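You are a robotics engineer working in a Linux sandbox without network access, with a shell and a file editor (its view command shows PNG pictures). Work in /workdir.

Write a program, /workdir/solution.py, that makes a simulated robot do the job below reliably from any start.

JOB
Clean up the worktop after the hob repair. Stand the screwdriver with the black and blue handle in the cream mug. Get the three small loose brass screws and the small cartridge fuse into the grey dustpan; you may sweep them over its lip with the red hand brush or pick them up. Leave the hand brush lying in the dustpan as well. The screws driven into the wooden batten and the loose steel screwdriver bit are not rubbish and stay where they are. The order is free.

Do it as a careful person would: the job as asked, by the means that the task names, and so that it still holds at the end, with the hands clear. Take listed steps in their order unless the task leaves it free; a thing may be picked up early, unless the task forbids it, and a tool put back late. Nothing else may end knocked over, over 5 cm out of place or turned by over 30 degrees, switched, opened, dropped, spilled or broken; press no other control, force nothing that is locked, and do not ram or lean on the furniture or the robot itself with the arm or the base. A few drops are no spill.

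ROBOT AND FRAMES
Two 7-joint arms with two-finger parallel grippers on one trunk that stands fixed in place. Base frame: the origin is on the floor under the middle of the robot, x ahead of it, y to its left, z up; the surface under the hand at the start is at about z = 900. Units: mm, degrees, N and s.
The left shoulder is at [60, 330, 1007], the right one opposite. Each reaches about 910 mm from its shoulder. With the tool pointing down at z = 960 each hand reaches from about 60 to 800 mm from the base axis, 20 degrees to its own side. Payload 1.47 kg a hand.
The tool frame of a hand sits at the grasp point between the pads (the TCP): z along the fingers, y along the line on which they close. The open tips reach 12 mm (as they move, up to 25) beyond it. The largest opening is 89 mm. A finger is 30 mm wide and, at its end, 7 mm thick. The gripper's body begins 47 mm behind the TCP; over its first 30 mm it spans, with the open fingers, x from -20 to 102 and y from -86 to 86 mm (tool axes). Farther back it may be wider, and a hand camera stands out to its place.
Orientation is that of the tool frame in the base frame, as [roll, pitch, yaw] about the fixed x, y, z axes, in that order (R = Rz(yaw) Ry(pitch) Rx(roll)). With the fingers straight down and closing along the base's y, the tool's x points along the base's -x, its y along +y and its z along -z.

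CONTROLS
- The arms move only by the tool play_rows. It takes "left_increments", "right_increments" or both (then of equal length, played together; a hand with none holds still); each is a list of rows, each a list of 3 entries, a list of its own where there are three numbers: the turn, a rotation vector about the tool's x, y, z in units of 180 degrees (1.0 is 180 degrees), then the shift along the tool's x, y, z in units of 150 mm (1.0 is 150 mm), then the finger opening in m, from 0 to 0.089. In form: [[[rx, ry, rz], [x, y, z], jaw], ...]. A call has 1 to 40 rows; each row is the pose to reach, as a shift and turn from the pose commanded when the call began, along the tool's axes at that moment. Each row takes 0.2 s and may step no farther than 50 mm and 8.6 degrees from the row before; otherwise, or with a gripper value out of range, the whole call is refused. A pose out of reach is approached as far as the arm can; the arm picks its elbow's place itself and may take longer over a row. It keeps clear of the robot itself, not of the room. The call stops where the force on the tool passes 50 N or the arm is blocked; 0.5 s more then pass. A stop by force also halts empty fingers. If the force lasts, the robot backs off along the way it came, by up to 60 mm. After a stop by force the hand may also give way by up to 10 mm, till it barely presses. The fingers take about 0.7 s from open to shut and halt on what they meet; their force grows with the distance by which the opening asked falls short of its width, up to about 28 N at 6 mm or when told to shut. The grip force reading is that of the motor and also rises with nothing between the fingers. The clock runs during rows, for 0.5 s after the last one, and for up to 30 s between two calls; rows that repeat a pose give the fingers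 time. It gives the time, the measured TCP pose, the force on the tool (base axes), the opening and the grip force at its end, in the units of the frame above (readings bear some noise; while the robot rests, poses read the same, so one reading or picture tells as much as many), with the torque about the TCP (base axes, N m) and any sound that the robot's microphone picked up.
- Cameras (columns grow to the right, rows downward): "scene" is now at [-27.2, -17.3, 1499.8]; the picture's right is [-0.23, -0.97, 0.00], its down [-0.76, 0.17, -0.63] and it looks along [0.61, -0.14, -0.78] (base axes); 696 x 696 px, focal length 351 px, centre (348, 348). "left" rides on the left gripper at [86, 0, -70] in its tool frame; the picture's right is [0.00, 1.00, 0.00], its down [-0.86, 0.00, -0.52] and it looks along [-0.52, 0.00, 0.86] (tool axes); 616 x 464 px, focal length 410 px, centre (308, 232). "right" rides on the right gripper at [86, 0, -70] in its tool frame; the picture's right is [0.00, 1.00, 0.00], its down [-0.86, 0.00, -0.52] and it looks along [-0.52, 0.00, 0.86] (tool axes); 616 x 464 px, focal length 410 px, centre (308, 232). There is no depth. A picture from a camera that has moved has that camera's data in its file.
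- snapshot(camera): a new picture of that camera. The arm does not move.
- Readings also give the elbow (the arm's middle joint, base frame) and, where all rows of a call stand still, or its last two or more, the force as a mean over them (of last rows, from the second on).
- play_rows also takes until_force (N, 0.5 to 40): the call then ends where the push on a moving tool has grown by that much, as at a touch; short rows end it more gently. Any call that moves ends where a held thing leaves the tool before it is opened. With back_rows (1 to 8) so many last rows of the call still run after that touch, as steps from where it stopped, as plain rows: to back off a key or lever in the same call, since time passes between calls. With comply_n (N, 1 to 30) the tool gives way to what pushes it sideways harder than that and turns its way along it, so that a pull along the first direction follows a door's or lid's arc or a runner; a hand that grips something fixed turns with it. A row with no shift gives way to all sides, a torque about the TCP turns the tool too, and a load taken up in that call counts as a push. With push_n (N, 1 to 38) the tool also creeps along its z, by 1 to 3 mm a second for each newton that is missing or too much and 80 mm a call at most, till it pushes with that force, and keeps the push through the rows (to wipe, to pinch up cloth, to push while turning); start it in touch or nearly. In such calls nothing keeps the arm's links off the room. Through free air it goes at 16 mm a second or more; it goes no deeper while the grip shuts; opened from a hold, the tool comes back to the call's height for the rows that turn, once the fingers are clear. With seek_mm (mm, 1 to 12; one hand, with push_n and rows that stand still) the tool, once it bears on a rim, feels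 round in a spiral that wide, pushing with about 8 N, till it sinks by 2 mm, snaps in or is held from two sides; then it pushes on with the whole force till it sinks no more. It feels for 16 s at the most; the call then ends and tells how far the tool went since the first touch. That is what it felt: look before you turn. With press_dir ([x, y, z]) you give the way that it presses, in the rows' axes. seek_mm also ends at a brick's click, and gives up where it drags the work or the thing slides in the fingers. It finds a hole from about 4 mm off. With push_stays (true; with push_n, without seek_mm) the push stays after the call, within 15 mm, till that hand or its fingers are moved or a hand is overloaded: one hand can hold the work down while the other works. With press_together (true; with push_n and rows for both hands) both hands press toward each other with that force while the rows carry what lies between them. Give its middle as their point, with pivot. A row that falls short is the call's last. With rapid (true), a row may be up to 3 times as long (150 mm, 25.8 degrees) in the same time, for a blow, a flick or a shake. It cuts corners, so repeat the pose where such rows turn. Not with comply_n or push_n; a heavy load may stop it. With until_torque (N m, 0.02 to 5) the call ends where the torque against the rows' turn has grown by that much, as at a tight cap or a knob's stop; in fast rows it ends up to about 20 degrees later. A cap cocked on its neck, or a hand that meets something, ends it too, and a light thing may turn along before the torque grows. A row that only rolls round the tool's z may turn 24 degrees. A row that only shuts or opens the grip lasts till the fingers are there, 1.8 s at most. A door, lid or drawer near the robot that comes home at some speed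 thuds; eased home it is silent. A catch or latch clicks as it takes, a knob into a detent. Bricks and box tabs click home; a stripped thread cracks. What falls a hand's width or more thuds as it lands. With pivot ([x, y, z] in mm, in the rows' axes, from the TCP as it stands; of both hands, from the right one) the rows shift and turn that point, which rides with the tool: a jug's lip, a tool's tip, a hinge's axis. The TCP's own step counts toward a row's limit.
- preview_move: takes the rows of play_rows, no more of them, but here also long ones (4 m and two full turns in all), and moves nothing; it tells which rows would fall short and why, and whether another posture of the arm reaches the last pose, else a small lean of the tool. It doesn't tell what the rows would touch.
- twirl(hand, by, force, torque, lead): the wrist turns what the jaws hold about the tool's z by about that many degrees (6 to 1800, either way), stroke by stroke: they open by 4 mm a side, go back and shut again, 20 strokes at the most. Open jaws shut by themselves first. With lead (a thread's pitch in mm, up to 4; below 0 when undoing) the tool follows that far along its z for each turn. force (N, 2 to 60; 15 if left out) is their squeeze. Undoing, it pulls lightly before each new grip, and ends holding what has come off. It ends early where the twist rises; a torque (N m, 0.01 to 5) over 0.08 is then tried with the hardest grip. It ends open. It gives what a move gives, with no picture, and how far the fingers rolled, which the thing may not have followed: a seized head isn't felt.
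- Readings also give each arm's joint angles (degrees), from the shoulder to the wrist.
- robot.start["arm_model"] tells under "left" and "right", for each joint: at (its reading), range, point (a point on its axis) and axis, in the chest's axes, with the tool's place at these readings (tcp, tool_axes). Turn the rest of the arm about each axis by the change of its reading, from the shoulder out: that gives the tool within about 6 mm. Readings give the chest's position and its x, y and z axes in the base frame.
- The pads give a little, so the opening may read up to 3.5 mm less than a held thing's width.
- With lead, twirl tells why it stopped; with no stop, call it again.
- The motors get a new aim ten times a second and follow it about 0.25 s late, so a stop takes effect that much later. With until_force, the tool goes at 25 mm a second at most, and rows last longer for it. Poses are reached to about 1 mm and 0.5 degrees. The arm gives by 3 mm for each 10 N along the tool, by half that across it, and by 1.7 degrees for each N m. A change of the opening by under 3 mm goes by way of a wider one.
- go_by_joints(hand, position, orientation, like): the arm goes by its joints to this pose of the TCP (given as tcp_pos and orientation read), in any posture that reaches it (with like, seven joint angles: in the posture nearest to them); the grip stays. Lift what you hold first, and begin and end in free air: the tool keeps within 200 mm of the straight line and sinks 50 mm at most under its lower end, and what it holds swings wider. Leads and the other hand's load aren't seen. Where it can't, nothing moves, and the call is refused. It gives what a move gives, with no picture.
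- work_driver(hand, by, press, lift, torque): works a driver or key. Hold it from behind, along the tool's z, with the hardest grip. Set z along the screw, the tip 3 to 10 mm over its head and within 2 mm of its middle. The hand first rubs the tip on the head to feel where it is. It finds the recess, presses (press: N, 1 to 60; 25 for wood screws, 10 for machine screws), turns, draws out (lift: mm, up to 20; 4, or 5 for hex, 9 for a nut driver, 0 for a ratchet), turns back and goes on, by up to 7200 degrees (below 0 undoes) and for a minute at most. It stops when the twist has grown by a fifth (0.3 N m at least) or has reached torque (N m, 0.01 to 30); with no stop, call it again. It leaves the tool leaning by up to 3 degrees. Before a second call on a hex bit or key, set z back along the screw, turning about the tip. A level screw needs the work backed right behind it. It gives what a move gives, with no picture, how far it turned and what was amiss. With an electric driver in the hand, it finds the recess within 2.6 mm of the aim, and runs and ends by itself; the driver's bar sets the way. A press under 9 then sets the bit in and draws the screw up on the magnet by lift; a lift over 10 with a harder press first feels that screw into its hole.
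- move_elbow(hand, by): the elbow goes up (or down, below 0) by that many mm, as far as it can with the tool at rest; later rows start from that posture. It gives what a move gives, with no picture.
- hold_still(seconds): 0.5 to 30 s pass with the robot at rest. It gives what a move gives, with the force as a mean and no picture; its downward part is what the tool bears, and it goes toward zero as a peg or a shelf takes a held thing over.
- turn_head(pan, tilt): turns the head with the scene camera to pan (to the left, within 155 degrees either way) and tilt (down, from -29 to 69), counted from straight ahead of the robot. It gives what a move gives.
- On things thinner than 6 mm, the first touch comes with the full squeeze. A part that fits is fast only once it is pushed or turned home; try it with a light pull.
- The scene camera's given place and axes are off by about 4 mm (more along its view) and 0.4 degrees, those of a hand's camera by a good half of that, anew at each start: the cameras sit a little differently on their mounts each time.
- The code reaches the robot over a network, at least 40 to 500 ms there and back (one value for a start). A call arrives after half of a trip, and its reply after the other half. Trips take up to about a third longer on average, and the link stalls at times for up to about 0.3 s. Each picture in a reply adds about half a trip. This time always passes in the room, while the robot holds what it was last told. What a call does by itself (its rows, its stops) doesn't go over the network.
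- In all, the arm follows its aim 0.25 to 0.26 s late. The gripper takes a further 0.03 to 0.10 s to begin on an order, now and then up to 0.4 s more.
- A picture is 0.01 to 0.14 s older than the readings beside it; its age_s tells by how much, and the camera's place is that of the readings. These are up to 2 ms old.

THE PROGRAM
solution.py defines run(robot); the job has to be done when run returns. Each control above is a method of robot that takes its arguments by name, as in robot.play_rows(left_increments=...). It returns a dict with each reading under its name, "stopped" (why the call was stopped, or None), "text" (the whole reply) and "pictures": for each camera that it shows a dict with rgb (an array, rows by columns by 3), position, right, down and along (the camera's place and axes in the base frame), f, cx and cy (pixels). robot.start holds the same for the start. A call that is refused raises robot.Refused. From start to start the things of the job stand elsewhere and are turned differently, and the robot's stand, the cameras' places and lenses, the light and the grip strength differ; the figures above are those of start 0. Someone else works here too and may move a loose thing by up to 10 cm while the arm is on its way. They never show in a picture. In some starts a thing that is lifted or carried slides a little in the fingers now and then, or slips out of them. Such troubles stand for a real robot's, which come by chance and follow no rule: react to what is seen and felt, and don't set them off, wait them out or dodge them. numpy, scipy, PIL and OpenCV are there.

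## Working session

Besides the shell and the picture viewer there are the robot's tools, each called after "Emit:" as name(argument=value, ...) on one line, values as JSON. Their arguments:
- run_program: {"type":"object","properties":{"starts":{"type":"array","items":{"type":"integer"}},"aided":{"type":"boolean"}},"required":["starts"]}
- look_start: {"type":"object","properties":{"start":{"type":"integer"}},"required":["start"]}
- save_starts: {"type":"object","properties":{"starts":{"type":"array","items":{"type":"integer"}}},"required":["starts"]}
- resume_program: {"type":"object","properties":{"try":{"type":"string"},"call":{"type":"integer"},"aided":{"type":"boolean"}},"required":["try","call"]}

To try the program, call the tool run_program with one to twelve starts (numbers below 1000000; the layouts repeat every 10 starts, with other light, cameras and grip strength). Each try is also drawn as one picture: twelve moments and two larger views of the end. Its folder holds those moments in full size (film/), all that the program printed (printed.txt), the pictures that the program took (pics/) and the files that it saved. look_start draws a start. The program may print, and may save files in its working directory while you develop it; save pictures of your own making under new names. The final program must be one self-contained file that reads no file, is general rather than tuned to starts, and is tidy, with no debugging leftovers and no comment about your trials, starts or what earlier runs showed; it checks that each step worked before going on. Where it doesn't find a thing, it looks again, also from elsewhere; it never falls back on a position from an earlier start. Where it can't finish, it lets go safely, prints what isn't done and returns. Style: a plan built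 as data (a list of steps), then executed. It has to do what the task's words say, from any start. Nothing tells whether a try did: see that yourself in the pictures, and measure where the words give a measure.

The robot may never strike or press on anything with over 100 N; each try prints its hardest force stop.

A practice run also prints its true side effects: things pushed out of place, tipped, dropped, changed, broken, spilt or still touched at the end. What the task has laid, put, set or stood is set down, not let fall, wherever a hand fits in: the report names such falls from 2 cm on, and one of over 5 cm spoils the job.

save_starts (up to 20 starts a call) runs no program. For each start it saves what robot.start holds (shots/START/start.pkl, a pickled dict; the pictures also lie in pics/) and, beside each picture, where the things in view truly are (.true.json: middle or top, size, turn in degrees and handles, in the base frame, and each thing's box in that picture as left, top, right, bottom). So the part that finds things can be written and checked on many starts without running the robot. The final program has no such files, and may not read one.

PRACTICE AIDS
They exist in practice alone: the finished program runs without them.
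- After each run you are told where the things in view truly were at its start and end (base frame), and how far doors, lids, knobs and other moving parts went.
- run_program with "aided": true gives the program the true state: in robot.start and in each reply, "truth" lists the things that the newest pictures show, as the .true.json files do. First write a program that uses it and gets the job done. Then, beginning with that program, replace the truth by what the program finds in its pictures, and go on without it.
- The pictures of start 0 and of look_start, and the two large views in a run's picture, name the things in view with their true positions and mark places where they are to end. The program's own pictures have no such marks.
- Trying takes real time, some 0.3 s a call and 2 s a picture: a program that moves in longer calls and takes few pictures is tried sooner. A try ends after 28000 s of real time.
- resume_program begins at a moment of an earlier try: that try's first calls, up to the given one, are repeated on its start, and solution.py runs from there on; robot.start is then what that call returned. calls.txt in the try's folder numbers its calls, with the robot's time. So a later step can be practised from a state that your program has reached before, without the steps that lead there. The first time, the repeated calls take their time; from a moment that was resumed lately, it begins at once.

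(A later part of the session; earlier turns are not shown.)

```bash
cd /workdir/dev; cat p1_shapes.py p2_vision.py
```

```text
"""Clean up the worktop after the hob repair.

The fuse and the brass screws are picked up and set down in the dustpan, the brush is
laid in front of them, and the screwdriver is stood in the mug, tip down.  Things are
found by matching their outlines and colours in the pictures, and every move is checked
for clearance from what has been seen.  Units: mm, degrees, N.
"""
from collections import namedtuple
from copy import copy
from functools import lru_cache, partial
from itertools import combinations, product

import cv2
import numpy as np
from scipy.optimize import minimize
from scipy.spatial import ConvexHull
from scipy.spatial.transform import Rotation

TOP = 900.0     # height of the worktop
SCRAPS = 4      # three brass screws and the fuse
ROOMY = 15.0    # more clearance than this is not looked for
UP = np.array([0.0, 0.0, 1.0])


class Setback(Exception):
    """A step did not go as expected and has to be begun again."""


# ---------------------------------------------------------------- geometry

def wrap(angle):
    return (angle + 180.0) % 360.0 - 180.0


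def heading(vector):
    return np.degrees(np.arctan2(vector[1], vector[0]))


def toward(angle):
    return np.array([np.cos(np.radians(angle)), np.sin(np.radians(angle)), 0.0])


def gap(a, b):
    """Distance between two places, seen from above."""
    return float(np.hypot(a[0] - b[0], a[1] - b[1]))


def ramp(value, low, high):
    return np.clip((value - low) / (high - low), 0.0, 1.0)


def frame(x, y, z, yaw=0.0, pitch=0.0, roll=0.0):
    matrix = np.eye(4)
    matrix[:3, :3] = Rotation.from_euler("xyz", [roll, pitch, yaw], degrees=True).as_matrix()
    matrix[:3, 3] = x, y, z
    return matrix


def tool_frame(pose):
    """A hand pose is (x, y, z, yaw, lean).  The camera is on the side that yaw names;
    with a positive lean the fingers point down and toward that side."""
    return frame(*pose[:4], pitch=-pose[4], roll=180.0)


def apply(matrix, points):
    return np.asarray(points, float) @ matrix[:3, :3].T + matrix[:3, 3]


def pose_with(point, place, yaw, lean=0.0):
    """The hand pose that brings a point given in the tool frame to a place."""
    return np.array([*(place - apply(tool_frame((0, 0, 0, yaw, lean)), point)), yaw, lean])


def raised(pose, z):
    return np.array([pose[0], pose[1], z, pose[3], pose[4]])


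def drawn_back(pose, distance):
    return pose_with((0, 0, distance), pose[:3], pose[3], pose[4])


def spread(path, step):
    """Poses along a path, after its first, at most step mm and step / 5 degrees apart."""
    poses = []
    for a, b in zip(path, path[1:]):
        length = max(np.linalg.norm(b[:3] - a[:3]), 5 * np.linalg.norm(b[3:] - a[3:]))
        poses += list(np.linspace(a, b, int(np.ceil(length / step - 0.01)) + 1)[1:])
    return poses or [path[-1]]


def close_to(a, b, distance):
    """Whether two hand poses differ by less than some mm and half as many degrees."""
    return np.linalg.norm(a[:3] - b[:3]) < distance and np.abs(wrap(a[3:] - b[3:])).max() < distance / 2


# ---------------------------------------------------------------- shapes
# A shape is a list of convex parts, each a colour (or None) and its corner points.

def box(xs, ys, zs):
    return np.array(list(product(xs, ys, zs)), float)


def rod(*rings):
    """A round part along x, given as (x, radius) pairs."""
    return np.array([np.roll(radius * toward(angle), 1) + (x, 0, 0)
                     for x, radius in rings for angle in range(0, 360, 30)])


def drum(*rings):
    """A round part along z, given as (z, radius) pairs."""
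    return np.array([radius * toward(angle) + z * UP
                     for z, radius in rings for angle in range(0, 360, 15)])


def ball(middle, radius):
    return drum(*((radius * z, radius * r) for z, r in ((-1, 0.4), (-0.4, 1), (0.4, 1), (1, 0.4)))) + middle


def joined(*parts):
    return np.vstack(parts)


def outline_points(shape, spacing):
    """Points along all edges and diagonals of a shape, for checking clearance."""
    points = [np.linspace(a, b, int(np.linalg.norm(a - b) / spacing) + 2)
              for _, corners in shape for a, b in combinations(corners, 2)]
    points = np.vstack(points)
    return points[np.unique(np.round(points / spacing), axis=0, return_index=True)[1]]


# Mug: origin under its middle, x toward the handle.
MUG_RIM, MUG_FLOOR, MUG_BORE = 95.0, 7.0, 35.0
MUG = [("cream", drum((0, 32), (12, 38), (MUG_RIM, 39.5))),
       ("cream", joined(box((36, 62), (-6, 6), (72, 86)), box((76,), (-6, 6), (52, 72))))]

# Brush: origin under its middle at the bristle tips, x toward the head.
BRUSH_GRIP = np.array([42.0, 0.0, 53.0])
BRUSH = [("red", joined(box((-20, 116), (-18, 18), (44, 62)), box((142,), (-13, 13), (45, 61)))),
         ("red", joined(box((5,), (-10, 10), (52, 68)), box((-90, -134), (-10, 10), (58, 77)),
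                        box((-142,), (-2, 2), (66, 72)))),
         ("tufts", joined(box((-14, 132), (-23, 23), (0,)), box((-12, 130), (-15, 15), (43,))))]

# The ways in which it can rest, as its origin's height, its pitch and its roll: on the
# bristles, on either side, on its back.
BRUSH_RESTS = [(0, 0, 0), (19, 0, 90), (19, 0, -90), (70, 3.3, 180)]

# Screwdriver: origin at the tip of its bit, x from the handle toward the tip.
DRIVER_RADIUS, DRIVER_GRIP = 16.0, np.array([-135.0, 0.0, 0.0])
DRIVER = [("black", rod((-182, 6), (-176, 12), (-160, 15), (-137, 16), (-100, 12))),
          ("blue", rod((-100, 12), (-77, 13.5), (-71, 9))),
          (None, rod((-71, 4), (-16, 5), (0, 2)))]

# Dustpan: origin under the middle of the lip's edge, x into the pan.
PAN_LIP, PAN_BACK, PAN_SIDE, PAN_FLOOR = 44.0, 210.0, 119.0, 3.0
PAN = [("dark", box((0, PAN_LIP), (-121, 121), (2,))),
       ("grey", box((PAN_LIP + 6, 190), (-100, 100), (PAN_FLOOR,)))]
PAN_WALLS = [(None, box((x, x + 21), (side * PAN_SIDE, side * 123), (0, min(52, 10 + 0.3 * x))))
             for x in range(4, 200, 21) for side in (-1, 1)]
PAN_WALLS += [(None, box((PAN_BACK - 10, 216), (-123, 123), (0, 52))),
              (None, box((PAN_BACK, 343), (-12, 12), (0, 64)))]

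# Scraps: origin under their middle, x along them.
SCREW = [(None, box((-9, 9), (-5, 5), (0, 10)))]
FUSE = [(None, box((-13, 13), (-3.5, 3.5), (0, 7)))]

SHAPES = {"mug": MUG, "brush": BRUSH, "screwdriver": DRIVER, "dustpan": PAN}
SOLIDS = {**SHAPES, "dustpan": PAN_WALLS, "screw": SCREW, "fuse": FUSE}
CAMERA = np.array([86.0, 0.0, -70.0])   # in the tool frame
CAMERA_LEAN = 31.0                      # with this lean the hand camera looks straight down


def tip_reach(jaw):
    """How far the finger tips lie beyond the TCP; they swing on 55 mm links."""
    return float(np.sqrt(55.0 ** 2 - (jaw / 2 - 9.0) ** 2)) - 30.0


def hand_shape(jaw):
    tip, pad = tip_reach(jaw), jaw / 2
    knuckle = box((-8, 8), (np.interp(jaw, (0, 28, 55, 89), (56, 66, 77, 87)),),
                  (np.interp(jaw, (0, 28, 55, 89), (-42, -46, -54, -72)),))
    finger = [box((-15, 15), (pad, pad + 7), (tip - 13, tip)),
              box((-15, 15), (pad, pad + 15), (tip - 52, tip - 13)),
              joined(box((-15, 15), (pad + 2, pad + 16), (tip - 47,)), knuckle,
                     box((-8, 8), (10, 54), (-75,)))]
    body = [box((-24, 24), (-50, 50), (-47, -75)),
            joined(box((-25, 25), (-48, 48), (-75,)), box((-38, 38), (-42, 42), (-157,))),
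            box((-56, -30), (-18, 18), (-120, -82)),
            box((72, 110), (-16, 16), (-100, -62))]
    return [(None, part) for part in finger + [part * (1, -1, 1) for part in finger] + body]


@lru_cache(maxsize=None)
def hand_points(jaw):
    return outline_points(hand_shape(jaw), 7.0)


@lru_cache(maxsize=None)
def solid_points(name):
    return outline_points(SOLIDS[name], 7.0)


def middle_of(name, matrix):
    corners = joined(*(corners for _, corners in SHAPES.get(name, SCREW)))
    return apply(matrix, (corners.min(axis=0) + corners.max(axis=0)) / 2)


def stands(screwdriver):
    return screwdriver[2, 0] < -0.6


def stands_in(mug, screwdriver):
    """Whether the screwdriver passes the mug's rim on the inside, tip down."""
    if not stands(screwdriver):
        return False
    at_rim = apply(screwdriver, ((TOP + MUG_RIM - screwdriver[2, 3]) / screwdriver[2, 0], 0, 0))
    return max(gap(at_rim, mug[:, 3]), gap(screwdriver[:, 3], mug[:, 3])) < MUG_BORE + 4


def lies_in(pan, place, margin):
    """Whether a place is over the dustpan's floor, this far behind the edge of its lip."""
    x, y, _ = apply(np.linalg.inv(pan), place)
    return margin < x < PAN_BACK and abs(y) < PAN_SIDE


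class Obstacles:
    """The parts of some things, each taken as solid from its top down to the worktop."""

    def __init__(self, things):
        parts = [apply(matrix, corners) for name, matrix in things for _, corners in SOLIDS[name]]
        self.prisms = [(ConvexHull(part[:, :2]).equations, part[:, 2].max()) for part in parts]

    def clearance(self, points, least=ROOMY):
        """The least distance of these points from any part; heights are known better than
        places, so room above a part counts threefold."""
        low, high = points[:, :2].min(axis=0), points[:, :2].max(axis=0)
        for sides, top in self.prisms:
            if (np.minimum(sides[:, :2] * low, sides[:, :2] * high).sum(axis=1) + sides[:, 2]).max() < least:
                near = points[points[:, 2] < top + ROOMY / 3]
                beside = (near[:, :2] @ sides[:, :2].T + sides[:, 2]).max(axis=1)
                least = np.maximum(beside, 3 * (near[:, 2] - top)).min(initial=least)
        return least

# ---------------------------------------------------------------- vision

Fit = namedtuple("Fit", "frame score seen")         # seen: the share of it that is in view
Thing = namedtuple("Thing", "name frame blur")      # blur: how far off it may be


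def balance_of(rgb):
    """A camera's white (the plain surfaces that fill most of a picture) and the tint
    that is left in its blacks after dividing by that white."""
    pixels = cv2.blur(rgb, (5, 5))[::4, ::4].reshape(-1, 3) + 1.0
    light = pixels.mean(axis=1)
    darkest, low, level, high = np.percentile(light, (10, 50, 80, 98))
    bright = (light >= low) & (light <= high)
    white = level * np.median(pixels[bright] / light[bright, None], axis=0)
    black = pixels[light <= darkest] / white
    return white, np.median(black - black.mean(axis=1, keepdims=True), axis=0)


class View:
    """A picture with its colours sorted into classes; free marks where no robot is."""

    def __init__(self, picture, balance):
        self.eye = np.array(picture["position"], float)
        self.axes = np.array([picture[axis] for axis in ("right", "down", "along")], float)
        self.focal = picture["f"]
        self.centre = np.array([picture["cx"], picture["cy"]]) - 0.5
        rgb = picture["rgb"] / balance[0]
        rgb -= balance[1] * ramp(rgb.mean(axis=2, keepdims=True), 1.0, 0.2)
        self.rgb = cv2.GaussianBlur(np.maximum(rgb, 0).astype(np.float32), (0, 0), 0.8)
        self.free = np.ones(rgb.shape[:2], np.uint8)
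        r, g, b = cv2.split(self.rgb + 0.02)
        light, red, yellow = (r + g + b) / 3, np.log(r / g), np.log((r + g) / (2 * b))
        blue, untinted = ramp(yellow, -0.12, -0.22), ramp(np.abs(red), 0.25, 0.12)
        self.colours = {
            "red": ramp(red, 0.25, 0.45) * ramp(red - yellow, 0.0, 0.1),
            "cream": ramp(yellow, 0.06, 0.12) * ramp(red, 0.16, 0.11) * ramp(light, 0.12, 0.2),
            "tufts": ramp(cv2.blur(red / 2 + yellow, (5, 5)), 0.06, 0.16) * ramp(cv2.blur(red, (5, 5)), 0.9, 0.6),
            "blue": blue * ramp(light, 0.8, 0.6),
            "black": ramp(light, 0.45, 0.32) * (1 - blue) * untinted,
            "dark": ramp(light, 0.58, 0.34) * untinted * ramp(yellow, 0.2, 0.1),
            "grey": ramp(light, 1.15, 0.6) * ramp(light, 0.25, 0.4)}

    def project(self, points):
        """Pixels and depths of points given in the base frame."""
        local = (np.asarray(points, float) - self.eye) @ self.axes.T
        depth = np.maximum(local[..., 2], 5.0)
        return self.centre + self.focal * local[..., :2] / depth[..., None], local[..., 2]

    def on_level(self, pixels, z):
        """Where the rays through these pixels meet the level z."""
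        flat = (np.asarray(pixels, float) - self.centre) / self.focal
        rays = flat @ self.axes[:2] + self.axes[2]
        return self.eye + rays * ((z - self.eye[2]) / np.minimum(rays[..., 2:], -0.05))

    def cover(self, mask, shape, matrix, margin):
        """Clear a shape's outline, widened by margin pixels, from a mask."""
        for _, corners in shape:
            pixels, depth = self.project(apply(matrix, corners))
            if depth.min() > 5:
                hull = cv2.convexHull(np.round(pixels).astype(np.int32))
                cv2.fillConvexPoly(mask, hull, 0)
                cv2.polylines(mask, [hull], True, 0, 2 * margin)

    def without(self, things, margin=3):
        """This view with some things left out of it."""
        view = copy(self)
        view.free = self.free.copy()
        for thing in things:
            view.cover(view.free, SOLIDS[thing.name], thing.frame, margin)
        return view

    def blur_at(self, place):
        """How far off a place measured in this view may be."""
        return 0.008 * np.linalg.norm(place - self.eye) + 0.016 * gap(place, self.eye)

    def shows(self, place, radius):
        """Whether a level patch of this radius is seen from above, with nothing in front of it."""
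        if gap(place, self.eye) > 0.7 * (self.eye[2] - TOP):
            return False
        return self.from_above(self.free, place - (radius, radius, 0), (9, 9), radius / 4).all()

    def match(self, shape, matrix):
        """How well a shape in this pose covers the patches of its colours, and no more."""
        parts = [(colour, *self.project(apply(matrix, corners))) for colour, corners in shape]
        depth = np.concatenate([part[2] for part in parts])
        pixels = np.vstack([part[1] for part in parts if part[0]])
        rim = int(7 * self.focal / max(depth.mean(), 60)) + 2
        low = np.maximum(pixels.min(axis=0) - rim, -300).astype(int)
        high = np.minimum(pixels.max(axis=0) + rim, 1000).astype(int)
        start, end = np.maximum(low, 0), np.minimum(high, self.free.shape[::-1])
        if depth.min() < 20 or (end - start).min() < 2:
            return Fit(matrix, 0.0, 0.0)
        names = list(dict.fromkeys(colour for colour, _ in shape))
        labels = np.zeros((high - low)[::-1], np.uint8)
        for colour, corners, _ in sorted(parts, key=lambda part: -part[2].mean()):
            hull = cv2.convexHull(np.round((corners - low) * 16).astype(np.int32))
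            cv2.fillConvexPoly(labels, hull, names.index(colour) + 1, shift=4)
        whole = np.count_nonzero(labels == 1)
        labels = labels[start[1] - low[1]:end[1] - low[1], start[0] - low[0]:end[0] - low[0]]
        window = np.s_[start[1]:end[1], start[0]:end[0]]
        free, shares, areas = self.free[window], [], []
        for label, colour in enumerate(names, 1):
            if colour:
                inside = (labels == label).astype(np.uint8)
                patch = self.colours[colour][window]
                area, hit = masked_sum(patch, inside & free)
                spill = 0.0
                if label == 1:
                    near = cv2.dilate(inside, np.ones((2 * rim + 1,) * 2, np.uint8)) - inside
                    spill = masked_sum(patch, near & free)[1]
                shares.append(hit / (area + spill + 1))
                areas.append(area)
        weights = np.minimum(areas, areas[0]) + 1.0
        score = np.exp(np.average(np.log(np.add(shares, 0.01)), weights=weights))
        return Fit(matrix, float(score), areas[0] / max(whole, 1))

    def patches(self, mask, z, width, least, most):
        """Middle and direction of each patch of some width and area within the arms' reach,
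        taken to lie at level z."""
        distance = np.linalg.norm(self.eye - self.on_level(self.centre, z))
        size = max(int(width * self.focal / distance) | 1, 3)
        mask = cv2.morphologyEx(np.uint8(mask) & self.free, cv2.MORPH_OPEN,
                                cv2.getStructuringElement(cv2.MORPH_ELLIPSE, (size, size)))
        for contour in cv2.findContours(mask, cv2.RETR_EXTERNAL, cv2.CHAIN_APPROX_SIMPLE)[0]:
            outline = self.on_level(contour[:, 0], z)[:, :2].astype(np.float32)
            middle, (long, wide), angle = cv2.minAreaRect(outline)
            if least < cv2.contourArea(outline) < most and 260 < middle[0] < 860 and abs(middle[1]) < 900:
                yield np.array([*middle, z]), angle + (90 if wide > long else 0)

    def from_above(self, image, origin, cells, cell):
        """An image of this view redrawn on a level grid whose rows run along x."""
        x, y = np.meshgrid(*(cell * np.arange(n, dtype=np.float32) for n in cells), indexing="ij")
        pixels, _ = self.project(np.dstack([x, y, np.zeros_like(x)]) + origin)
        return cv2.remap(image, pixels.astype(np.float32), None, cv2.INTER_LINEAR)


def worth(fit):
    """A match counts for less when little of the thing is in view."""
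    return fit.score * (0.5 + 0.5 * fit.seen)


def masked_sum(image, mask):
    count = cv2.countNonZero(mask)
    return count, count * cv2.mean(image, mask)[0]


def slide(matrix, step, pivot=(0, 0, 0)):
    """A pose shifted on the worktop and turned about a point of the thing."""
    x, y, _ = apply(matrix, pivot)
    return frame(x + step[0], y + step[1], 0, step[2]) @ frame(-x, -y, 0) @ matrix


def refine(view, shape, pose_of, steps):
    """The best match of a shape over some parameters, of which pose_of makes a pose."""
    def cost(values):
        fit = view.match(shape, pose_of(values))
        return -fit.score * (0.85 + 0.15 * fit.seen) * min(1.0, 4 * fit.seen)

    simplex = np.vstack([np.zeros(len(steps)), np.diag(steps)]) - np.array(steps) / 4
    options = {"initial_simplex": simplex, "xatol": 0.3, "fatol": 0.002, "maxfev": 150}
    return view.match(shape, pose_of(minimize(cost, simplex[0], method="Nelder-Mead", options=options).x))


def refit(view, name, matrix):
    """Match a thing anew, starting from a pose and keeping to the way it rests."""
    shape = SHAPES[name]
    if name == "screwdriver" and stands(matrix):
        return refine(view, shape, lambda v: frame(*matrix[:3, 3] + (v[0], v[1], 0), 0, v[2], v[3])
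                      @ frame(*-matrix[:3, 3]) @ matrix, (5, 5, 4, 4))
    pivot = shape[0][1].mean(axis=0)
    fit = refine(view, shape, lambda v: slide(matrix, v, pivot), (8, 8, 5))
    if name == "mug":
        turned = [view.match(shape, slide(fit.frame, (0, 0, turn))) for turn in range(0, 360, 10)]
        matrix = max(turned, key=lambda other: other.score).frame
        fit = refine(view, shape, lambda v: slide(matrix, v), (2, 2, 6))
    return fit


def refit_held(view, hand, in_hand):
    """How the screwdriver sits in the hand now, from its blue collar in that hand's camera:
    it may have slid along itself and tipped between the pads."""
    def slid(values):
        along, tipped, across = values
        return hand @ frame(0, across, 12, 0, tipped) @ frame(0, 0, -12) @ in_hand @ frame(along, 0, 0)

    fit = refine(view, [DRIVER[1], DRIVER[0]], slid, (10, 8, 2))
    HELD(fit, hand, in_hand)
    return np.linalg.solve(hand, fit.frame) if fit.score > 0.75 else in_hand


def guesses(view, name, mug):
    """Groups of rough poses in which a thing could explain a patch of its colour."""
    def laid(point, place, yaw, height=0.0, *angles):
        x, y, _ = place - apply(frame(0, 0, 0, yaw, *angles), point)
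        return frame(x, y, TOP + height, yaw, *angles)

    if name == "mug":
        for place, _ in view.patches(view.colours["cream"] > 0.5, TOP + 60, 20, 2500, 25000):
            yield [laid((back, 0, 0), place, yaw) for yaw in range(0, 360, 45) for back in (0, 15)]
    elif name == "dustpan":
        for level in (0.5, 0.95):
            for place, yaw in view.patches(view.colours["dark"] > level, TOP + 2, 24, 2500, 22000):
                yield [laid((PAN_LIP / 2, along, 0), place, yaw + turn)
                       for turn in (90, -90) for along in range(-75, 76, 25)]
    elif name == "screwdriver":
        handle = view.colours["black"] + view.colours["blue"] > 0.5
        for place, yaw in view.patches(handle, TOP + 15, 14, 1200, 6000):
            yield [laid((along, 0, 0), place, yaw + turn, 14)
                   for turn in (0, 180) for along in (-126, -140, -112)]
        if mug is not None:
            yield [frame(*mug[:3, 3] + MUG_FLOOR * UP + off * toward(yaw), yaw, 90 - lean)
                   for yaw in range(0, 360, 20) for off, lean in ((22, 27), (5, 18))]
    else:
        for rest in BRUSH_RESTS:
            level = laid((0, 0, 0), UP, 0, *rest)[2] @ (0, 0, 60, 1)
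            for place, yaw in view.patches(view.colours["red"] > 0.5, level, 9, 1200, 20000):
                yield [laid((along, 0, 60), place, yaw + turn, *rest)
                       for turn in (0, 180) for along in (0, 35, -35, 70, -70)]


def search(view, name, mug):
    """The best match of a thing anywhere in a view."""
    fits = [Fit(None, 0.0, 0.0)]
    for group in guesses(view, name, mug):
        rough = max((view.match(SHAPES[name], matrix) for matrix in group), key=worth)
        if rough.score > 0.3:
            fit = refit(view, name, rough.frame)
            if name != "screwdriver" or not stands(fit.frame) or stands_in(mug, fit.frame):
                fits.append(fit)
    return max(fits, key=worth)


def find_scraps(view, pan, cell=0.7):
    """Screws and the fuse: small warm specks on the bare worktop or in the dustpan.  Brass is
    yellow; the fuse is paler, with brown rings; steel has no tint at all."""
    reach = 0.8 * (view.eye[2] - TOP) + 30
    origin = np.array([*view.eye[:2] - reach, TOP + 4])
    cells = (int(2 * reach / cell),) * 2
    image = view.from_above(view.rgb, origin, cells, cell)
    shown = view.from_above(view.free, origin, cells, cell) > 0
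    if not shown.any():
        return
    image[~shown] = np.median(image[shown][::16], axis=0)
    ground = cv2.medianBlur(np.uint8(np.clip(image * 160, 0, 255)), int(35 / cell) | 1) / np.float32(160)
    shade = image.sum(axis=2, keepdims=True) / (ground.sum(axis=2, keepdims=True) + 0.01)
    r, g, b = cv2.split((image - ground * shade) / np.maximum(ground, 0.7))
    warm = cv2.GaussianBlur(r - b, (0, 0), 1.5 / cell)
    count, labels, stats, centres = cv2.connectedComponentsWithStats(np.uint8(warm > 0.045))
    span = int(26 / cell)
    offsets = cell * np.dstack(np.mgrid[-span:span + 1, -span:span + 1])
    radius = np.linalg.norm(offsets, axis=2)
    for label in range(1, count):
        column, row = np.round(centres[label]).astype(int)
        window = np.s_[row - span:row + span + 1, column - span:column + span + 1]
        if not 50 < stats[label, cv2.CC_STAT_AREA] * cell ** 2 < 420 or labels[window].shape != radius.shape:
            continue
        speck = labels[window] == label
        ring = (radius > 17) & (radius < 26) & shown[window]
        if radius[speck].max() > 19 or not shown[window][radius < 6].all() or ring.mean() < 0.1:
            continue
        weights = np.maximum((r - b)[window][speck], 0)
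        middle = cell * np.array([row, column]) + np.average(offsets[speck], 0, weights)
        place = np.array([*origin[:2] + middle, TOP])
        around, level = image[window][ring] + 0.02, ground[window][ring][:, 1] + 0.02
        plain = np.abs(np.log(around[:, 0] / around[:, 2])) < 0.12
        if pan is None or not lies_in(pan, place, -20):
            plain &= (np.abs(around[:, 1] / level - 1) < 0.15) & (level > 0.55)
        variances, axes = np.linalg.eigh(np.cov(offsets[speck].T, aweights=weights))
        strength = weights.sum() * cell ** 2
        redness = (r - g)[window][speck].sum() / weights.sum()
        contrast = np.abs(shade[window][speck] - 1).mean()
        NOTE(place, plain.mean(), strength, redness, np.sqrt(variances), speck.sum() * cell ** 2, contrast)
        if (strength > 6.5 and contrast > 0.11 and redness < 0.55 and variances[0] < 3.0 ** 2
                and plain.mean() > (0.65 if strength > 16 and redness < 0.29 else 0.84)):
            yield Thing("fuse" if redness > 0.29 else "screw", frame(*place, heading(axes[:, 1])),
                        view.blur_at(place))
```

```bash
cd /workdir/dev; cat p3_arm.py; cat debug.py faults.py plans.txt lg.sh
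```

```text
# ---------------------------------------------------------------- the arms

Load = namedtuple("Load", "name in_hand trail")     # trail: the poses since it was gripped
FLIGHT = TOP + 310.0    # at this height the hand clears everything on the worktop
SAG = 22.0              # a long thing may sink this far when it slides in the fingers
WRIST = (0, 0, -285)    # in the tool frame
STRETCH = 685.0         # with the wrist this far from the shoulder the elbow is still well bent
# Where a path may bend: the shares of the way and of the hand's turn that are done by then.
BENDS = [(0.5, 0.5), (0.5, 0.25), (0.5, 0), (0.5, 1), (0.2, 0.2), (0.2, 0), (0.2, 1), (0.8, 0.8), (0.8, 0), (0.8, 1)]


class Arm:
    """One arm with its hand.  Both arms share the readings and keep them up to date."""

    def __init__(self, robot, side, readings):
        self.robot, self.side, self.readings = robot, side, readings
        self.sign = 1 if side == "left" else -1
        self.shoulder = np.add(readings["chest position"], readings["arm_model"][side]["point"][0])
        self.rest = np.array([330.0, self.sign * 490.0, FLIGHT + 40, self.sign * 20.0, 0.0])
        self.jaw = 88.0
        self.load = None

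    @property
    def frame(self):
        roll, pitch, yaw = self.readings[f"{self.side}_orientation"]
        return frame(*self.readings[f"{self.side}_tcp_pos"], yaw, pitch, roll)

    @property
    def pose(self):
        matrix = self.frame
        yaw = heading(matrix[:, 1]) + 90
        lean = heading((-matrix[2, 2], matrix[:3, 2] @ toward(yaw)))
        return self.unwound([*matrix[:3, 3], yaw, lean])

    @property
    def width(self):
        return self.readings[f"{self.side}_gripper_width"]

    def twist(self, pose):
        """How far the wrist is turned from the middle of its range."""
        return wrap(pose[3] - heading(pose[:3] - self.shoulder))

    def unwound(self, pose):
        """The same pose, with its yaw counted the way that the wrist can turn."""
        return np.array([*pose[:3], heading(pose[:3] - self.shoulder) + self.twist(pose), pose[4]])

    def pulled_in(self, pose):
        """A pose moved toward the shoulder, at its height, as far as it takes to reach it with ease."""
        x, y, z = apply(tool_frame(pose), WRIST) - self.shoulder
        excess = np.hypot(x, y) - np.sqrt(max(STRETCH ** 2 - z ** 2, 0))
        return pose - max(excess, 0) * np.append(toward(heading((x, y))), (0, 0))

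    def links(self):
        """The outline of the arm up to the hand, in the base frame."""
        elbow = np.array(self.readings[f"{self.side}_elbow"])
        flange, wrist = apply(self.frame, [(0, 0, -205), WRIST])
        return [(None, joined(ball(self.shoulder - 270 * UP, 75), ball(self.shoulder, 90))),
                (None, joined(ball(self.shoulder, 90), ball(elbow, 95))),
                (None, joined(ball(elbow, 95), ball(wrist, 85))),
                (None, joined(ball(wrist, 70), ball(flange, 55)))]

    def points(self, jaw=None):
        """Points all over the hand and its load, in the tool frame."""
        points = hand_points(round(self.width if jaw is None else jaw))
        return joined(points, apply(self.load.in_hand, solid_points(self.load.name))) if self.load else points

    def rows(self, poses):
        steps = [np.linalg.solve(self.frame, tool_frame(pose)) for pose in poses]
        return {f"{self.side}_increments": [
            [(Rotation.from_matrix(step[:3, :3]).as_rotvec() / np.pi).tolist(),
             (step[:3, 3] / 150).tolist(), self.jaw / 1000] for step in steps]}

    def can_reach(self, *path):
        poses = spread([self.pose, *map(self.unwound, path)], 200)
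        return "fall short" not in self.robot.preview_move(**self.rows(poses))["text"]

    def play(self, poses, **options):
        """Go through these poses; tells whether a touch ended the move."""
        for first in range(0, len(poses), 40):
            self.readings.update(self.robot.play_rows(**self.rows(poses[first:first + 40]), **options))
            stopped = self.readings["stopped"]
            if self.load and self.width < 2:
                raise Setback(f"the {self.load.name} slipped from the fingers")
            if stopped and options and "as much as was asked" in stopped:
                return True
            if stopped:
                raise Setback(stopped)
        if not close_to(self.pose, poses[-1], 14):
            raise Setback(f"the {self.side} arm fell short")
        return False

    def move(self, *path):
        self.play(spread([self.pose, *map(self.unwound, path)], 22 if self.load else 40))
        if self.load:
            self.load.trail.extend(path)

    def rise(self):
        """Straight up out of the low things, then on up to where nothing is in the way."""
        if self.pose[2] < FLIGHT - 10:
            self.move(raised(self.pose, max(self.pose[2], TOP + 150)), self.pulled_in(raised(self.pose, FLIGHT)))

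    def feel(self, pose, step=1.5, force=3.0):
        """Creep toward a pose; tells whether something was touched on the way."""
        return self.play(spread([self.pose, self.unwound(pose)], step), until_force=force)

    def settle(self, pose, early, force=3.0):
        """Come down on to a surface that should be met at this pose, or that much earlier."""
        if (self.feel(raised(pose, pose[2] + early), 5.0, force)
                or not self.feel(raised(pose, pose[2] - 9), 1.5, force)):
            raise Setback(f"the {self.side} hand did not touch down where it should have")

    def grip(self, jaw):
        self.jaw = float(np.clip(jaw, 0, 88))
        self.readings.update(self.robot.play_rows(**self.rows([self.pose])))

    def release(self, by):
        self.load = None
        self.grip(self.width + by)

    def route(self, goal, obstacles, jaw=None):
        """The lowest and straightest free path to a pose; detours keep off the worktop's edge."""
        start, goal, points = self.pose, self.unwound(goal), self.points(jaw)
        sag = SAG if self.load and self.load.name in SHAPES else 0.0

        def clearance(poses):
            return obstacles.clearance(joined(*(apply(tool_frame(pose), points) for pose in poses)) - sag * UP)

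        needed = min(clearance([start]), clearance([goal])) - 1.5
        aside = toward(heading(goal - start) + 90)
        detours = (0, 40, -40, 90, -90) if abs(goal[2] - start[2]) < 60 else (0,)
        for rise in (0, 20, 48, 80, 115, 150, 200, 300):
            a, b = (raised(end, max(end[2], min(start[2], goal[2]) + rise)) for end in (start, goal))
            for off, (share, turned) in product(detours, BENDS):
                via = np.append((a + share * (b - a))[:3] + off * aside, (a + turned * (b - a))[3:])
                path = [*map(self.pulled_in, spread([start, a, via, b, goal], 38)[:-1]), goal]
                if (not off or via[0] > min(a[0], b[0])) and clearance(spread([start, *path], 14)) > needed:
                    return path
        raise Setback("there is no free way")


# ================= development only
import pickle, time, traceback
np.set_printoptions(precision=1, suppress=True, linewidth=220)
_notes = []
_print = print
def print(*a):
    with open("log.txt", "a") as f: _print("!!", *a, file=f)
    if not str(a[0]).startswith("Done"): _print(str(" ".join(map(str, a)))[:160])
def NOTE(*a): _notes.append(a)
def HELD(fit, hand, in_hand):
    d = np.linalg.solve(hand @ in_hand, fit.frame); n = np.linalg.solve(hand, fit.frame)
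    _r.log("  held", f"{fit.score:.2f} seen {fit.seen:.2f} shift", d[:3, 3], "pitch", round(wrap(heading(n[[0, 2], 0]) - heading(in_hand[[0, 2], 0])), 1))
def MUGSCORE(fit): _r.log("  mugscore", round(fit.score, 2), round(fit.seen, 2))
_KEEP = {"case screw": 2, "13 amp fuse": 2, "hand brush": 2, "mug": 2, "dustpan": 2, "bit screwdriver": 2}
class _Robot:
    def __init__(s, r):
        s.r = r; s.start = r.start; s.Refused = r.Refused; s.n = 0; s.t = 0; s.truth = {}; s.last = dict(r.start); s.job = None
    def __getattr__(s, name):
        def call(**kw):
            out = getattr(s.r, name)(**kw); s.n += 1
            s.t = out.get("time_s", s.t); s.last.update(out)
            if name == "preview_move" and "short" in out["text"]: s.log("preview", out["text"][:200])
            if name == "play_rows":
                h = [k for k in kw if k.endswith("increments")][0].split("_")[0]
                st = (out["stopped"] or "").replace("the force on the tool changed by as much as was asked; the commanded pose now lies on the row's line, as far along as the tool got", "TOUCH")
                extra = {k: v for k, v in out.items() if "sound" in k or "heard" in k}
                s.log("  rows", h, len(kw[h + "_increments"]), np.array(out[h + "_tcp_pos"]), np.array(out[h + "_orientation"]), "w", out[h + "_gripper_width"], "q", np.round(out[h + "_joint angles"]).astype(int), st, extra or "")
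            if name == "snapshot":
                s.pic = out["pictures"][kw["camera"]]
            s.watch(out)
            return out
        return call
    def log(s, *a):
        with open("log.txt", "a") as f: _print(f"[{s.n} {s.t:.0f}s]", *a, file=f)
    def watch(s, out):
        now = {}
        for t in out.get("truth", []):
            if "centre" in t and "yaw" in t: now.setdefault(t["name"], []).append((np.array(t["centre"]), t["yaw"], t["tilt"]))
            old = s.truth.setdefault(k, [])
            for c, yaw, tilt in v:
                if old and all(np.linalg.norm(c - o[0]) > 3 for o in old):
                    s.log("    TRUTH", k, c, yaw, tilt)
            s.truth[k] = (old + v)[-12:] if k == "case screw" else v
def _wrap(cls, name, show):
    f = getattr(cls, name)
    def g(self, *a, **k):
        r = self.robot
        if show == "enter": r.log("==", name, *[x for x in a if isinstance(x, str)], *k.values())
        before = ({n: tuple(t) for n, t in self.things.items()}, [tuple(t) for t in self.scraps])
        out = f(self, *a, **k)
        if name == "choose": r.log("  choose", out.pose, "jaw", out.jaw, "cost", round(out.cost, 1))
        if name == "picture":
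            r.pics.append((r.n, a[0], r.pic, out, r.last.get("truth")))
        if name == "look":
            r.log("  look", a[0], " ".join(f"{n}{middle_of(n, t.frame)[:2]}{heading(t.frame[:, 0]):.0f}b{t.blur:.0f}" for n, t in self.things.items()), " ".join(f"{t.name[0]}{t.frame[:2, 3]}" for t in self.scraps))
        if name in ("look", "put_down"):
            for n, camera, pic, view, truth in r.pics:
                pickle.dump(dict(camera=camera, picture={**pic, "rgb": None}, png=cv2.imencode(".png", pic["rgb"])[1], balance=self.balances[camera], free=np.packbits(view.free), before=before, things={n: tuple(t) for n, t in self.things.items()},
                             scraps=[tuple(t) for t in self.scraps], notes=list(_notes), truth=truth, arms=[(x.side, x.frame, x.width, x.load and (x.load.name, x.load.in_hand)) for x in self.arms]), open(f"look{n:03d}.pkl", "wb"))
            _notes.clear(); r.pics.clear()
        return out
    setattr(cls, name, g)
for _n in ("take_stock", "stow_scrap", "stow_brush", "stand_screwdriver", "inspect", "recover"): _wrap(Job, _n, "enter")
for _n in ("choose", "look", "picture", "put_down"): _wrap(Job, _n, "")
_run = run
def run(robot):
    r = _Robot(robot); r.pics = []; global _r; _r = r
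    t0 = time.process_time()
    try: _run(r)
    except Exception: _print(traceback.format_exc(limit=-3))
    print("END calls", r.n, "time", r.t, "cpu", round(time.process_time() - t0))

# ================= development only: injected faults
import os
_F = {"plan": [], "frozen": None, "slip": None}
def _take(kind, name):
    for f in _F["plan"]:
        if f[0] == kind and f[1] == name and not f[-1].get("done"):
            if f[-1].get("skip", 0) > 0: f[-1]["skip"] -= 1; return None
            f[-1]["done"] = True; _r.log("  FAULT", *f[:-1]); print("F", *f[:2]); return f
def _kind(n): return n if n in SHAPES else "scrap"
def _shift(t, d): return t._replace(frame=slide(t.frame, d, apply(np.linalg.inv(t.frame), middle_of(t.name, t.frame))))
_fls = Job.find_loose_scrap
def _fls2(self):
    s = _fls(self); f = s and _take("stale", "scrap")
    if f:
        n = _shift(s, f[2]); self.scraps = [n if x is s else x for x in self.scraps]; return n
    return s
Job.find_loose_scrap = _fls2
_ap = Job.approach
def _ap2(self, arm, target, grips, hover):
    t = target()
    if t.name in SHAPES:
        f = _take("stale", t.name)
        if f: self.things[t.name] = _shift(t, f[2])
    thing, way = _ap(self, arm, target, grips, hover)
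    f = _take("late", _kind(thing.name))
    if f:
        way = way._replace(pose=way.pose + (*f[2][:2], 0, 0, 0), thing=frame(*f[2][:2], 0) @ way.thing); arm.move(hover(way.pose))
        n = thing._replace(frame=frame(*f[2][:2], 0) @ thing.frame)
        if thing.name in SHAPES: self.things[thing.name] = n
        else: self.scraps = [n if x is thing else x for x in self.scraps]
        thing = n
    return thing, way
Job.approach = _ap2
_tr = Job.track
def _tr2(self, whole, name):
    z = _F["frozen"]
    if z and z[0] == name:
        arm = [a for a in self.arms if a.load]
        if arm and gap(arm[0].pose, z[1]) > z[2]: return
        _F["frozen"] = None; _r.log("  thawed")
    return _tr(self, whole, name)
Job.track = _tr2
_ca = Job.carry
def _ca2(self, arm, vessel, spots, above):
    k = _kind(arm.load.name)
    f = _take("vessel", k)
    if f:
        self.things[vessel] = t = _shift(self.things[vessel], f[2])
        _F["frozen"] = (vessel, apply(t.frame, (140 * (vessel == "dustpan"), 0, 0)), f[3])
    f = _take("slip", k)
    _F["slip"] = f and (f[2], apply(self.things[vessel].frame, (0, 0, 0)), vessel)
    try: return _ca(self, arm, vessel, spots, above)
    finally: _F["slip"] = None
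Job.carry = _ca2
_pl = Arm.play
def _pl2(self, poses, **o):
    s = _F["slip"]
    if s and self.load:
        dist = (lambda p: gap(p, s[1])) if s[2] == "mug" else (lambda p: p[1] - s[1][1])
        i = next((i for i, p in enumerate(poses) if dist(p) < s[0]), None)
        if i is not None:
            _F["slip"] = None
            _pl(self, poses[:i + 1]); _r.log("  dropping at", self.pose)
            self.jaw = self.width + 25; self.readings.update(self.robot.play_rows(**self.rows([self.pose] * 2))); self.jaw = 0
            poses = [self.pose] * 2
    return _pl(self, poses, **o)
Arm.play = _pl2
_run2 = run
def run(robot):
    key = round(robot.start["left_tcp_pos"][0] * 10 + robot.start["right_tcp_pos"][1])
    try:
        plans = eval(open("/workdir/dev/plans.txt").read())
        import re; n = int(re.findall(r"\d+", os.getcwd())[-1])
        _F["plan"] = [(*f, {}) if not isinstance(f[-1], dict) else f for f in plans.get(n, [])]
    except Exception as e: print("no plan", repr(e))
    _run2(robot)
{202: [("vessel","scrap",(0,95,0),-1),("vessel","brush",(0,80,0),-1),("vessel","screwdriver",(-70,-20,0),-1)],
 203: [("vessel","scrap",(80,0,0),-1,{"skip":1}),("slip","brush",0),("slip","screwdriver",70)],
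 204: [("late","brush",(60,20,0)),("vessel","brush",(-70,0,0),-1),("late","screwdriver",(-10,-40,0)),("vessel","screwdriver",(20,-35,0),-1)],
 205: [("slip","brush",-60),("slip","screwdriver",38),("slip","scrap",-60,{"skip":2})]}
#!/bin/bash
# lg.sh run from to [width]: compact log
awk -v a=$2 -v b=$3 '{n=substr($1,2)+0; if ($1=="!!") n=last; last=n; if (n>=a && n<=b) print}' /workdir/runs/$1/log.txt | grep -v "== recover\|  FAULT" | { [ -n "$ALL" ] && cat || grep -v "look scene"; } | sed -e 's/  */ /g' -e 's/\[ /[/g' -e 's/\.[0-9]\([] ]\)/\1/g' -e 's/\.\([] ]\)/\1/g' -e 's/stopped in row [0-9]* (\(left\|right\) hand)://' -e 's/screwdriver/drv/g; s/dustpan/pan/g' -e 's/ q \[[^]]*\]//' -e 's/^\[\([0-9]*\) [0-9]*s\]/\1/' -e 's/rows \(.\)[a-z]*/\1/' | cut -c1-${4:-170}
```

```bash
cd /workdir/dev; cat -n p4_job.py.new | sed -n 1,260p
```

```text
     1	
     2	
     3	# ---------------------------------------------------------------- ways to grip and to put down
     4	
     5	Way = namedtuple("Way", "cost pose jaw thing")      # thing: its frame when the hand is at pose
     6	
     7	
     8	def scrap_grips(scrap):
     9	    """Across the scrap if possible, else along it; the fingers end on the ground."""
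    10	    (x, y, _), axis = scrap.frame[:3, 3], heading(scrap.frame[:, 0])
    11	    length = np.ptp(SOLIDS[scrap.name][0][1][:, 0])
    12	    holds = [(abs(skew) / 2, skew, jaw) for skew in (0, 15, -15, 28, -28) for jaw in (30, 24)]
    13	    for (cost, skew, jaw), turn, off in product(holds + [(25, 90, round(length) + 12)], (0, 180), (0, 4, -4, 8, -8)):
    14	        pose = pose_with((off, 0, tip_reach(jaw)), np.array([x, y, TOP]), axis + turn + skew)
    15	        yield Way(cost + 0.45 * off ** 2 + 6 * (jaw == 24), pose, jaw,
    16	                  frame(x, y, TOP, axis + skew * (skew < 90)))
    17	
    18	
    19	def scrap_spots(arm, pan):
    20	    """Deep in the dustpan, where the brush can still be laid in front of them."""
    21	    for depth, across, turn in product((170, 145, 120, 80), (68, 23, -23, -68, 45, 0, -45), range(0, 360, 45)):
    22	        yaw = heading(pan[:, 0]) + turn
    23	        pose = pose_with(arm.load.in_hand[:3, 3], apply(pan, (depth, across, PAN_FLOOR)), yaw)
    24	        yield Way(2.5 * (170 - depth) + 30 * (across % 45 == 0) + abs(wrap(yaw - arm.pose[3])) / 20,
    25	                  pose, arm.width + 12, None)
    26	
    27	
    28	def brush_grips(brush):
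    29	    """On the head when it rests on its bristles; by the neck when it lies on its side."""
    30	    upright = brush.frame[2, 2] > 0.7
    31	    for (shift, turn), jaw in product(product((0, 12, -12, 28, -28), (0, 180)), (62, 50)):
    32	        point = BRUSH_GRIP + (shift, 0, 0) if upright else (shift / 4 - 38, 0, 61)
    33	        place = raised(np.append(apply(brush.frame, point), (0, 0)), TOP + (36 if upright else 4))[:3]
    34	        yield Way(abs(shift) / 2 + 8 * (jaw == 50),
    35	                  pose_with((0, 0, tip_reach(36 if upright else 20)), place, heading(brush.frame[:, 0]) + turn),
    36	                  jaw if upright else jaw - 20, brush.frame)
    37	
    38	
    39	def brush_spots(arm, pan):
    40	    """Across the dustpan with the head on its floor; the handle reaches over a side wall."""
    41	    in_hand = arm.load.in_hand
    42	    corners = apply(in_hand, joined(*(corners for _, corners in BRUSH)))
    43	    along = np.sign(in_hand[0, 0])
    44	    for side, depth, shift, tilt in product((1, -1), (110, 100, 90, 120), (50, 40, 60), (0, 8, 14, 20)):
    45	        place = apply(pan, (depth, -side * shift, 0))
    46	        yaw = heading(pan[:, 0]) + 90 * side * along
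    47	        pose = pose_with(apply(in_hand, (0, 0, 38)), place, yaw, -along * tilt)
    48	        pose[2] += TOP + PAN_FLOOR - apply(tool_frame(pose), corners)[:, 2].min()
    49	        yield Way(abs(depth - 110) / 2 + abs(shift - 50) / 3 + 3 * tilt + abs(wrap(yaw - arm.pose[3])) / 10,
    50	                  pose, arm.width + 16, None)
    51	
    52	
    53	def screwdriver_grips(screwdriver):
    54	    """On the thick of the handle, with the camera toward the tip."""
    55	    axis = heading(screwdriver.frame[:, 0])
    56	    for lean, shift, skew, jaw in product((20, 10, 0), (0, 12, -12), (0, 14, -14), (54, 44)):
    57	        place = apply(screwdriver.frame, DRIVER_GRIP + (shift, 0, 0))
    58	        pose = pose_with((0, 0, 12), place, axis + skew, lean)
    59	        pose[2] += TOP + 2 - apply(tool_frame(pose), hand_points(32))[:, 2].min()
    60	        yield Way(20 - lean + abs(shift) + 2 * abs(skew) + 8 * (jaw == 44), pose, jaw,
    61	                  slide(screwdriver.frame, (0, 0, skew), DRIVER_GRIP + (shift, 0, 0)))
    62	
    63	
    64	def upended(arm, tip, yaw, tilt):
    65	    """The pose that holds the screwdriver's tip at a place, its handle up and tilted away
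    66	    from the hand."""
    67	    in_hand = arm.load.in_hand
    68	    return pose_with(in_hand[:3, 3], tip, yaw, heading(in_hand[[0, 2], 0]) - 90 + tilt)
    69	
    70	
    71	def screwdriver_spots(arm, mug):
    72	    """In the mug, with the hand coming from its own side."""
    73	    for turn, tilt in product((0, 15, -15, 30), (14, 18)):
    74	        yaw = arm.sign * (90 + turn)
    75	        tip = mug[:3, 3] + MUG_FLOOR * UP + (tilt + 2) * toward(yaw)
    76	        yield Way(abs(turn) / 2 + tilt, upended(arm, tip, yaw, tilt), 54, None)
    77	
    78	
    79	# ---------------------------------------------------------------- the job
    80	
    81	LOOK_HEIGHT = 400.0     # of a hand camera over the worktop
    82	SCRAP_RANGE = 500.0     # around the dustpan: as far as the arm that fills it can also pick up
    83	POSTS = [np.array([x, y, TOP]) for x in (470.0, 640.0) for y in (-30.0, -330.0, 270.0, -630.0, 570.0)]
    84	GOOD = {"mug": 0.8, "brush": 0.72, "screwdriver": 0.62, "dustpan": 0.72}    # scores of a sure match
    85	HIDDEN_BY = {"mug": ("screwdriver", "brush"), "dustpan": ("brush", "screwdriver"),
    86	             "brush": ("mug",), "screwdriver": ()}
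    87	SURE, ROUGH, LOST = 9.0, 30.0, 200.0    # blurs: fit to act on, fit to steer by, no longer seen there
    88	
    89	
    90	class Job:
    91	    """What is known of the worktop, and the skills that tidy it."""
    92	
    93	    def __init__(self, robot):
    94	        self.robot = robot
    95	        readings = dict(robot.start)
    96	        self.arms = [Arm(robot, side, readings) for side in ("left", "right")]
    97	        self.balances = {}
    98	        self.things = {}    # the big things by name
    99	        self.scraps = []
   100	        self.tried = []     # places from which a scrap was to be picked up
   101	        self.missed = []    # hand poses in which a grip has failed
   102	        self.changes = 0    # counts the times that a big thing was not where it had been
   103	
   104	    # ---- seeing
   105	
   106	    def picture(self, camera):
   107	        """A new view, with the robot left out of it."""
   108	        picture = self.robot.snapshot(camera=camera)["pictures"][camera]
   109	        if camera not in self.balances:
   110	            self.balances[camera] = balance_of(picture["rgb"])
   111	        view = View(picture, self.balances[camera])
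   112	        for arm in self.arms:
   113	            view.cover(view.free, hand_shape(arm.width), arm.frame, 8 if arm.side == camera else 3)
   114	            if arm.side != camera:
   115	                view.cover(view.free, arm.links(), np.eye(4), 3)
   116	        return view
   117	
   118	    def look(self, camera):
   119	        """Bring what is known up to date with a new picture."""
   120	        view, hidden = self.picture(camera), []
   121	        for arm in self.arms:
   122	            if arm.load and arm.load.name == "screwdriver":
   123	                in_hand = refit_held(self.picture(arm.side), arm.frame, arm.load.in_hand)
   124	                if np.linalg.norm((in_hand - arm.load.in_hand)[:3, 3]) > 9:
   125	                    arm.load = arm.load._replace(in_hand=in_hand)
   126	                    self.changes += 1
   127	            if arm.load and arm.load.name in SHAPES:
   128	                hidden.append(Thing(arm.load.name, arm.frame @ arm.load.in_hand, 0))
   129	        view = view.without(hidden)
   130	        for name in SHAPES:
   131	            if all(name != load.name for load in hidden):
   132	                self.track(view, name)
   133	        if camera != "scene":
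   134	            self.track_scraps(view.without(self.known("mug", "brush", "screwdriver")))
   135	
   136	    def known(self, *names):
   137	        return [self.things[name] for name in names if name in self.things and self.things[name].blur < ROUGH]
   138	
   139	    def frame_of(self, name):
   140	        return next((thing.frame for thing in self.known(name)), None)
   141	
   142	    def track(self, whole, name):
   143	        """Follow a thing near its known place; search the whole view if it is not there."""
   144	        view, shape = whole.without(self.known(*HIDDEN_BY[name])), SHAPES[name]
   145	
   146	        def rated(fit):
   147	            if fit.score < 0.45 or fit.seen < 0.3:
   148	                return Thing(name, fit.frame, np.inf)
   149	            unseen = max(0.9 - whole.match(shape, fit.frame).seen, 0)
   150	            blur = view.blur_at(middle_of(name, fit.frame)) + 30 * unseen
   151	            return Thing(name, fit.frame, blur + (fit.score < GOOD[name]) * (ROUGH + 100 * (1 - worth(fit))))
   152	
   153	        old = self.things.get(name, Thing(name, None, np.inf))
   154	        there = view.match(shape, old.frame) if old.blur < ROUGH else None
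   155	        if there and there.seen < 0.4:
   156	            return
   157	        fit = refit(view, name, old.frame) if there else None
   158	        if fit is None or rated(fit).blur > ROUGH:
   159	            fit = search(view, name, self.frame_of("mug"))
   160	        new = rated(fit)
   161	        if there and new.blur < ROUGH:
   162	            ends = shape[0][1] * (name != "mug")
   163	            shift = np.linalg.norm(apply(new.frame, ends) - apply(old.frame, ends), axis=1).max()
   164	            moved = shift > old.blur + new.blur
   165	            if fit.score > there.score + 0.12 if moved else new.blur < old.blur + 1:
   166	                self.things[name] = new
   167	                self.changes += moved
   168	        elif there and there.score < GOOD[name] - 0.3:
   169	            self.things[name] = new if new.blur < LOST else old._replace(blur=LOST)
   170	            self.changes += 1
   171	        elif new.blur < old.blur:
   172	            self.things[name] = new
   173	
   174	    def track_scraps(self, view):
   175	        found = list(find_scraps(view, self.frame_of("dustpan")))
   176	        kept = [old for old in self.scraps if not view.shows(old.frame[:3, 3], 26)
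   177	                and all(gap(old.frame[:, 3], new.frame[:, 3]) > 16 for new in found)]
   178	        self.scraps = found + kept
   179	
   180	    def look_down(self, place):
   181	        arm = self.arm_for(place)
   182	        eye = np.array([np.clip(place[0] - 30, 300, 660), np.clip(place[1], -700, 700), TOP + LOOK_HEIGHT])
   183	        self.travel(arm, arm.pulled_in(pose_with(CAMERA, eye, 0.0, CAMERA_LEAN)), 88)
   184	        self.look(arm.side)
   185	
   186	    def inspect(self, name):
   187	        """Look straight down on a thing, and from other places until it is found."""
   188	        visited = []
   189	        if name in self.things:
   190	            self.things[name] = self.things[name]._replace(blur=max(self.things[name].blur, SURE + 1))
   191	        while True:
   192	            hint = [middle_of(name, self.things[name].frame)] if name in self.things else []
   193	            posts = sorted(POSTS, key=lambda post: post[0] + gap(post, (hint or POSTS)[0]))
   194	            place = next((place for place in hint + posts if all(gap(place, old) > 35 for old in visited)), None)
   195	            if place is None or len(visited) > len(POSTS):
   196	                raise Setback(f"the {name} was not found")
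   197	            visited.append(place)
   198	            self.look_down(place)
   199	            thing = self.things.get(name)
   200	            if thing and thing.blur < SURE:
   201	                return thing
   202	            if thing and gap(middle_of(name, thing.frame), place) < 35 and thing.blur > ROUGH:
   203	                self.things[name] = thing._replace(blur=LOST)
   204	
   205	    def assure(self, *names):
   206	        """Inspect those of these things whose place is not known well."""
   207	        for name in names:
   208	            if name not in self.things or self.things[name].blur > SURE:
   209	                self.inspect(name)
   210	
   211	    def is_stowed(self, place):
   212	        pan = self.frame_of("dustpan")
   213	        return pan is not None and lies_in(pan, place, PAN_LIP + 14)
   214	
   215	    def loose_scraps(self):
   216	        pan = self.things["dustpan"].frame
   217	        return [scrap for scrap in self.scraps
   218	                if not self.is_stowed(scrap.frame[:3, 3]) and gap(scrap.frame[:, 3], pan[:, 3]) < SCRAP_RANGE]
   219	
   220	    def find_loose_scrap(self):
   221	        """The loose scrap nearest to the dustpan; look around if none is known, or only stubborn ones."""
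   222	        def tries(scrap):
   223	            return sum(gap(scrap.frame[:, 3], place) < 20 for place in self.tried)
   224	
   225	        pan = self.things["dustpan"].frame
   226	        around = [apply(pan, (-160, 0, 0)), apply(pan, (90, 0, 0))]
   227	        around += [apply(pan, (-170, 0, 0)) + 130 * toward(angle) for angle in (45, 135, 225, 315)]
   228	        for place in around + POSTS:
   229	            if any(tries(scrap) < 3 for scrap in self.loose_scraps()) or self.scraps_stowed(SCRAPS):
   230	                break
   231	            self.look_down(place)
   232	        return min(self.loose_scraps(), default=None,
   233	                   key=lambda scrap: 200 * tries(scrap) + gap(scrap.frame[:, 3], pan[:, 3]))
   234	
   235	    # ---- moving
   236	
   237	    def arm_for(self, *places):
   238	        """The arm that reaches these places best; the other one is sent to its rest."""
   239	        arm, other = sorted(self.arms, key=lambda arm: max(gap(arm.shoulder, place) for place in places)
   240	                            + 120 * close_to(arm.pose, arm.rest, 30))
   241	        self.park(other)
   242	        return arm
   243	
   244	    def obstacles(self, *but):
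   245	        things = [*self.things.values(), *self.scraps]
   246	        return Obstacles((thing.name, thing.frame) for thing in things
   247	                         if all(thing is not other for other in but) and (thing.blur < ROUGH or thing.blur == LOST))
   248	
   249	    def travel(self, arm, pose, jaw):
   250	        if not close_to(arm.pose, pose, 5) or arm.jaw != jaw:
   251	            path = arm.route(pose, self.obstacles(), max(jaw, arm.width))
   252	            arm.jaw = jaw
   253	            arm.move(*path)
   254	
   255	    def park(self, arm):
   256	        if not close_to(arm.pose, arm.rest, 30):
   257	            arm.rise()
   258	            arm.move(arm.rest)
   259	
   260	    def choose(self, arm, ways, obstacles, above):
```

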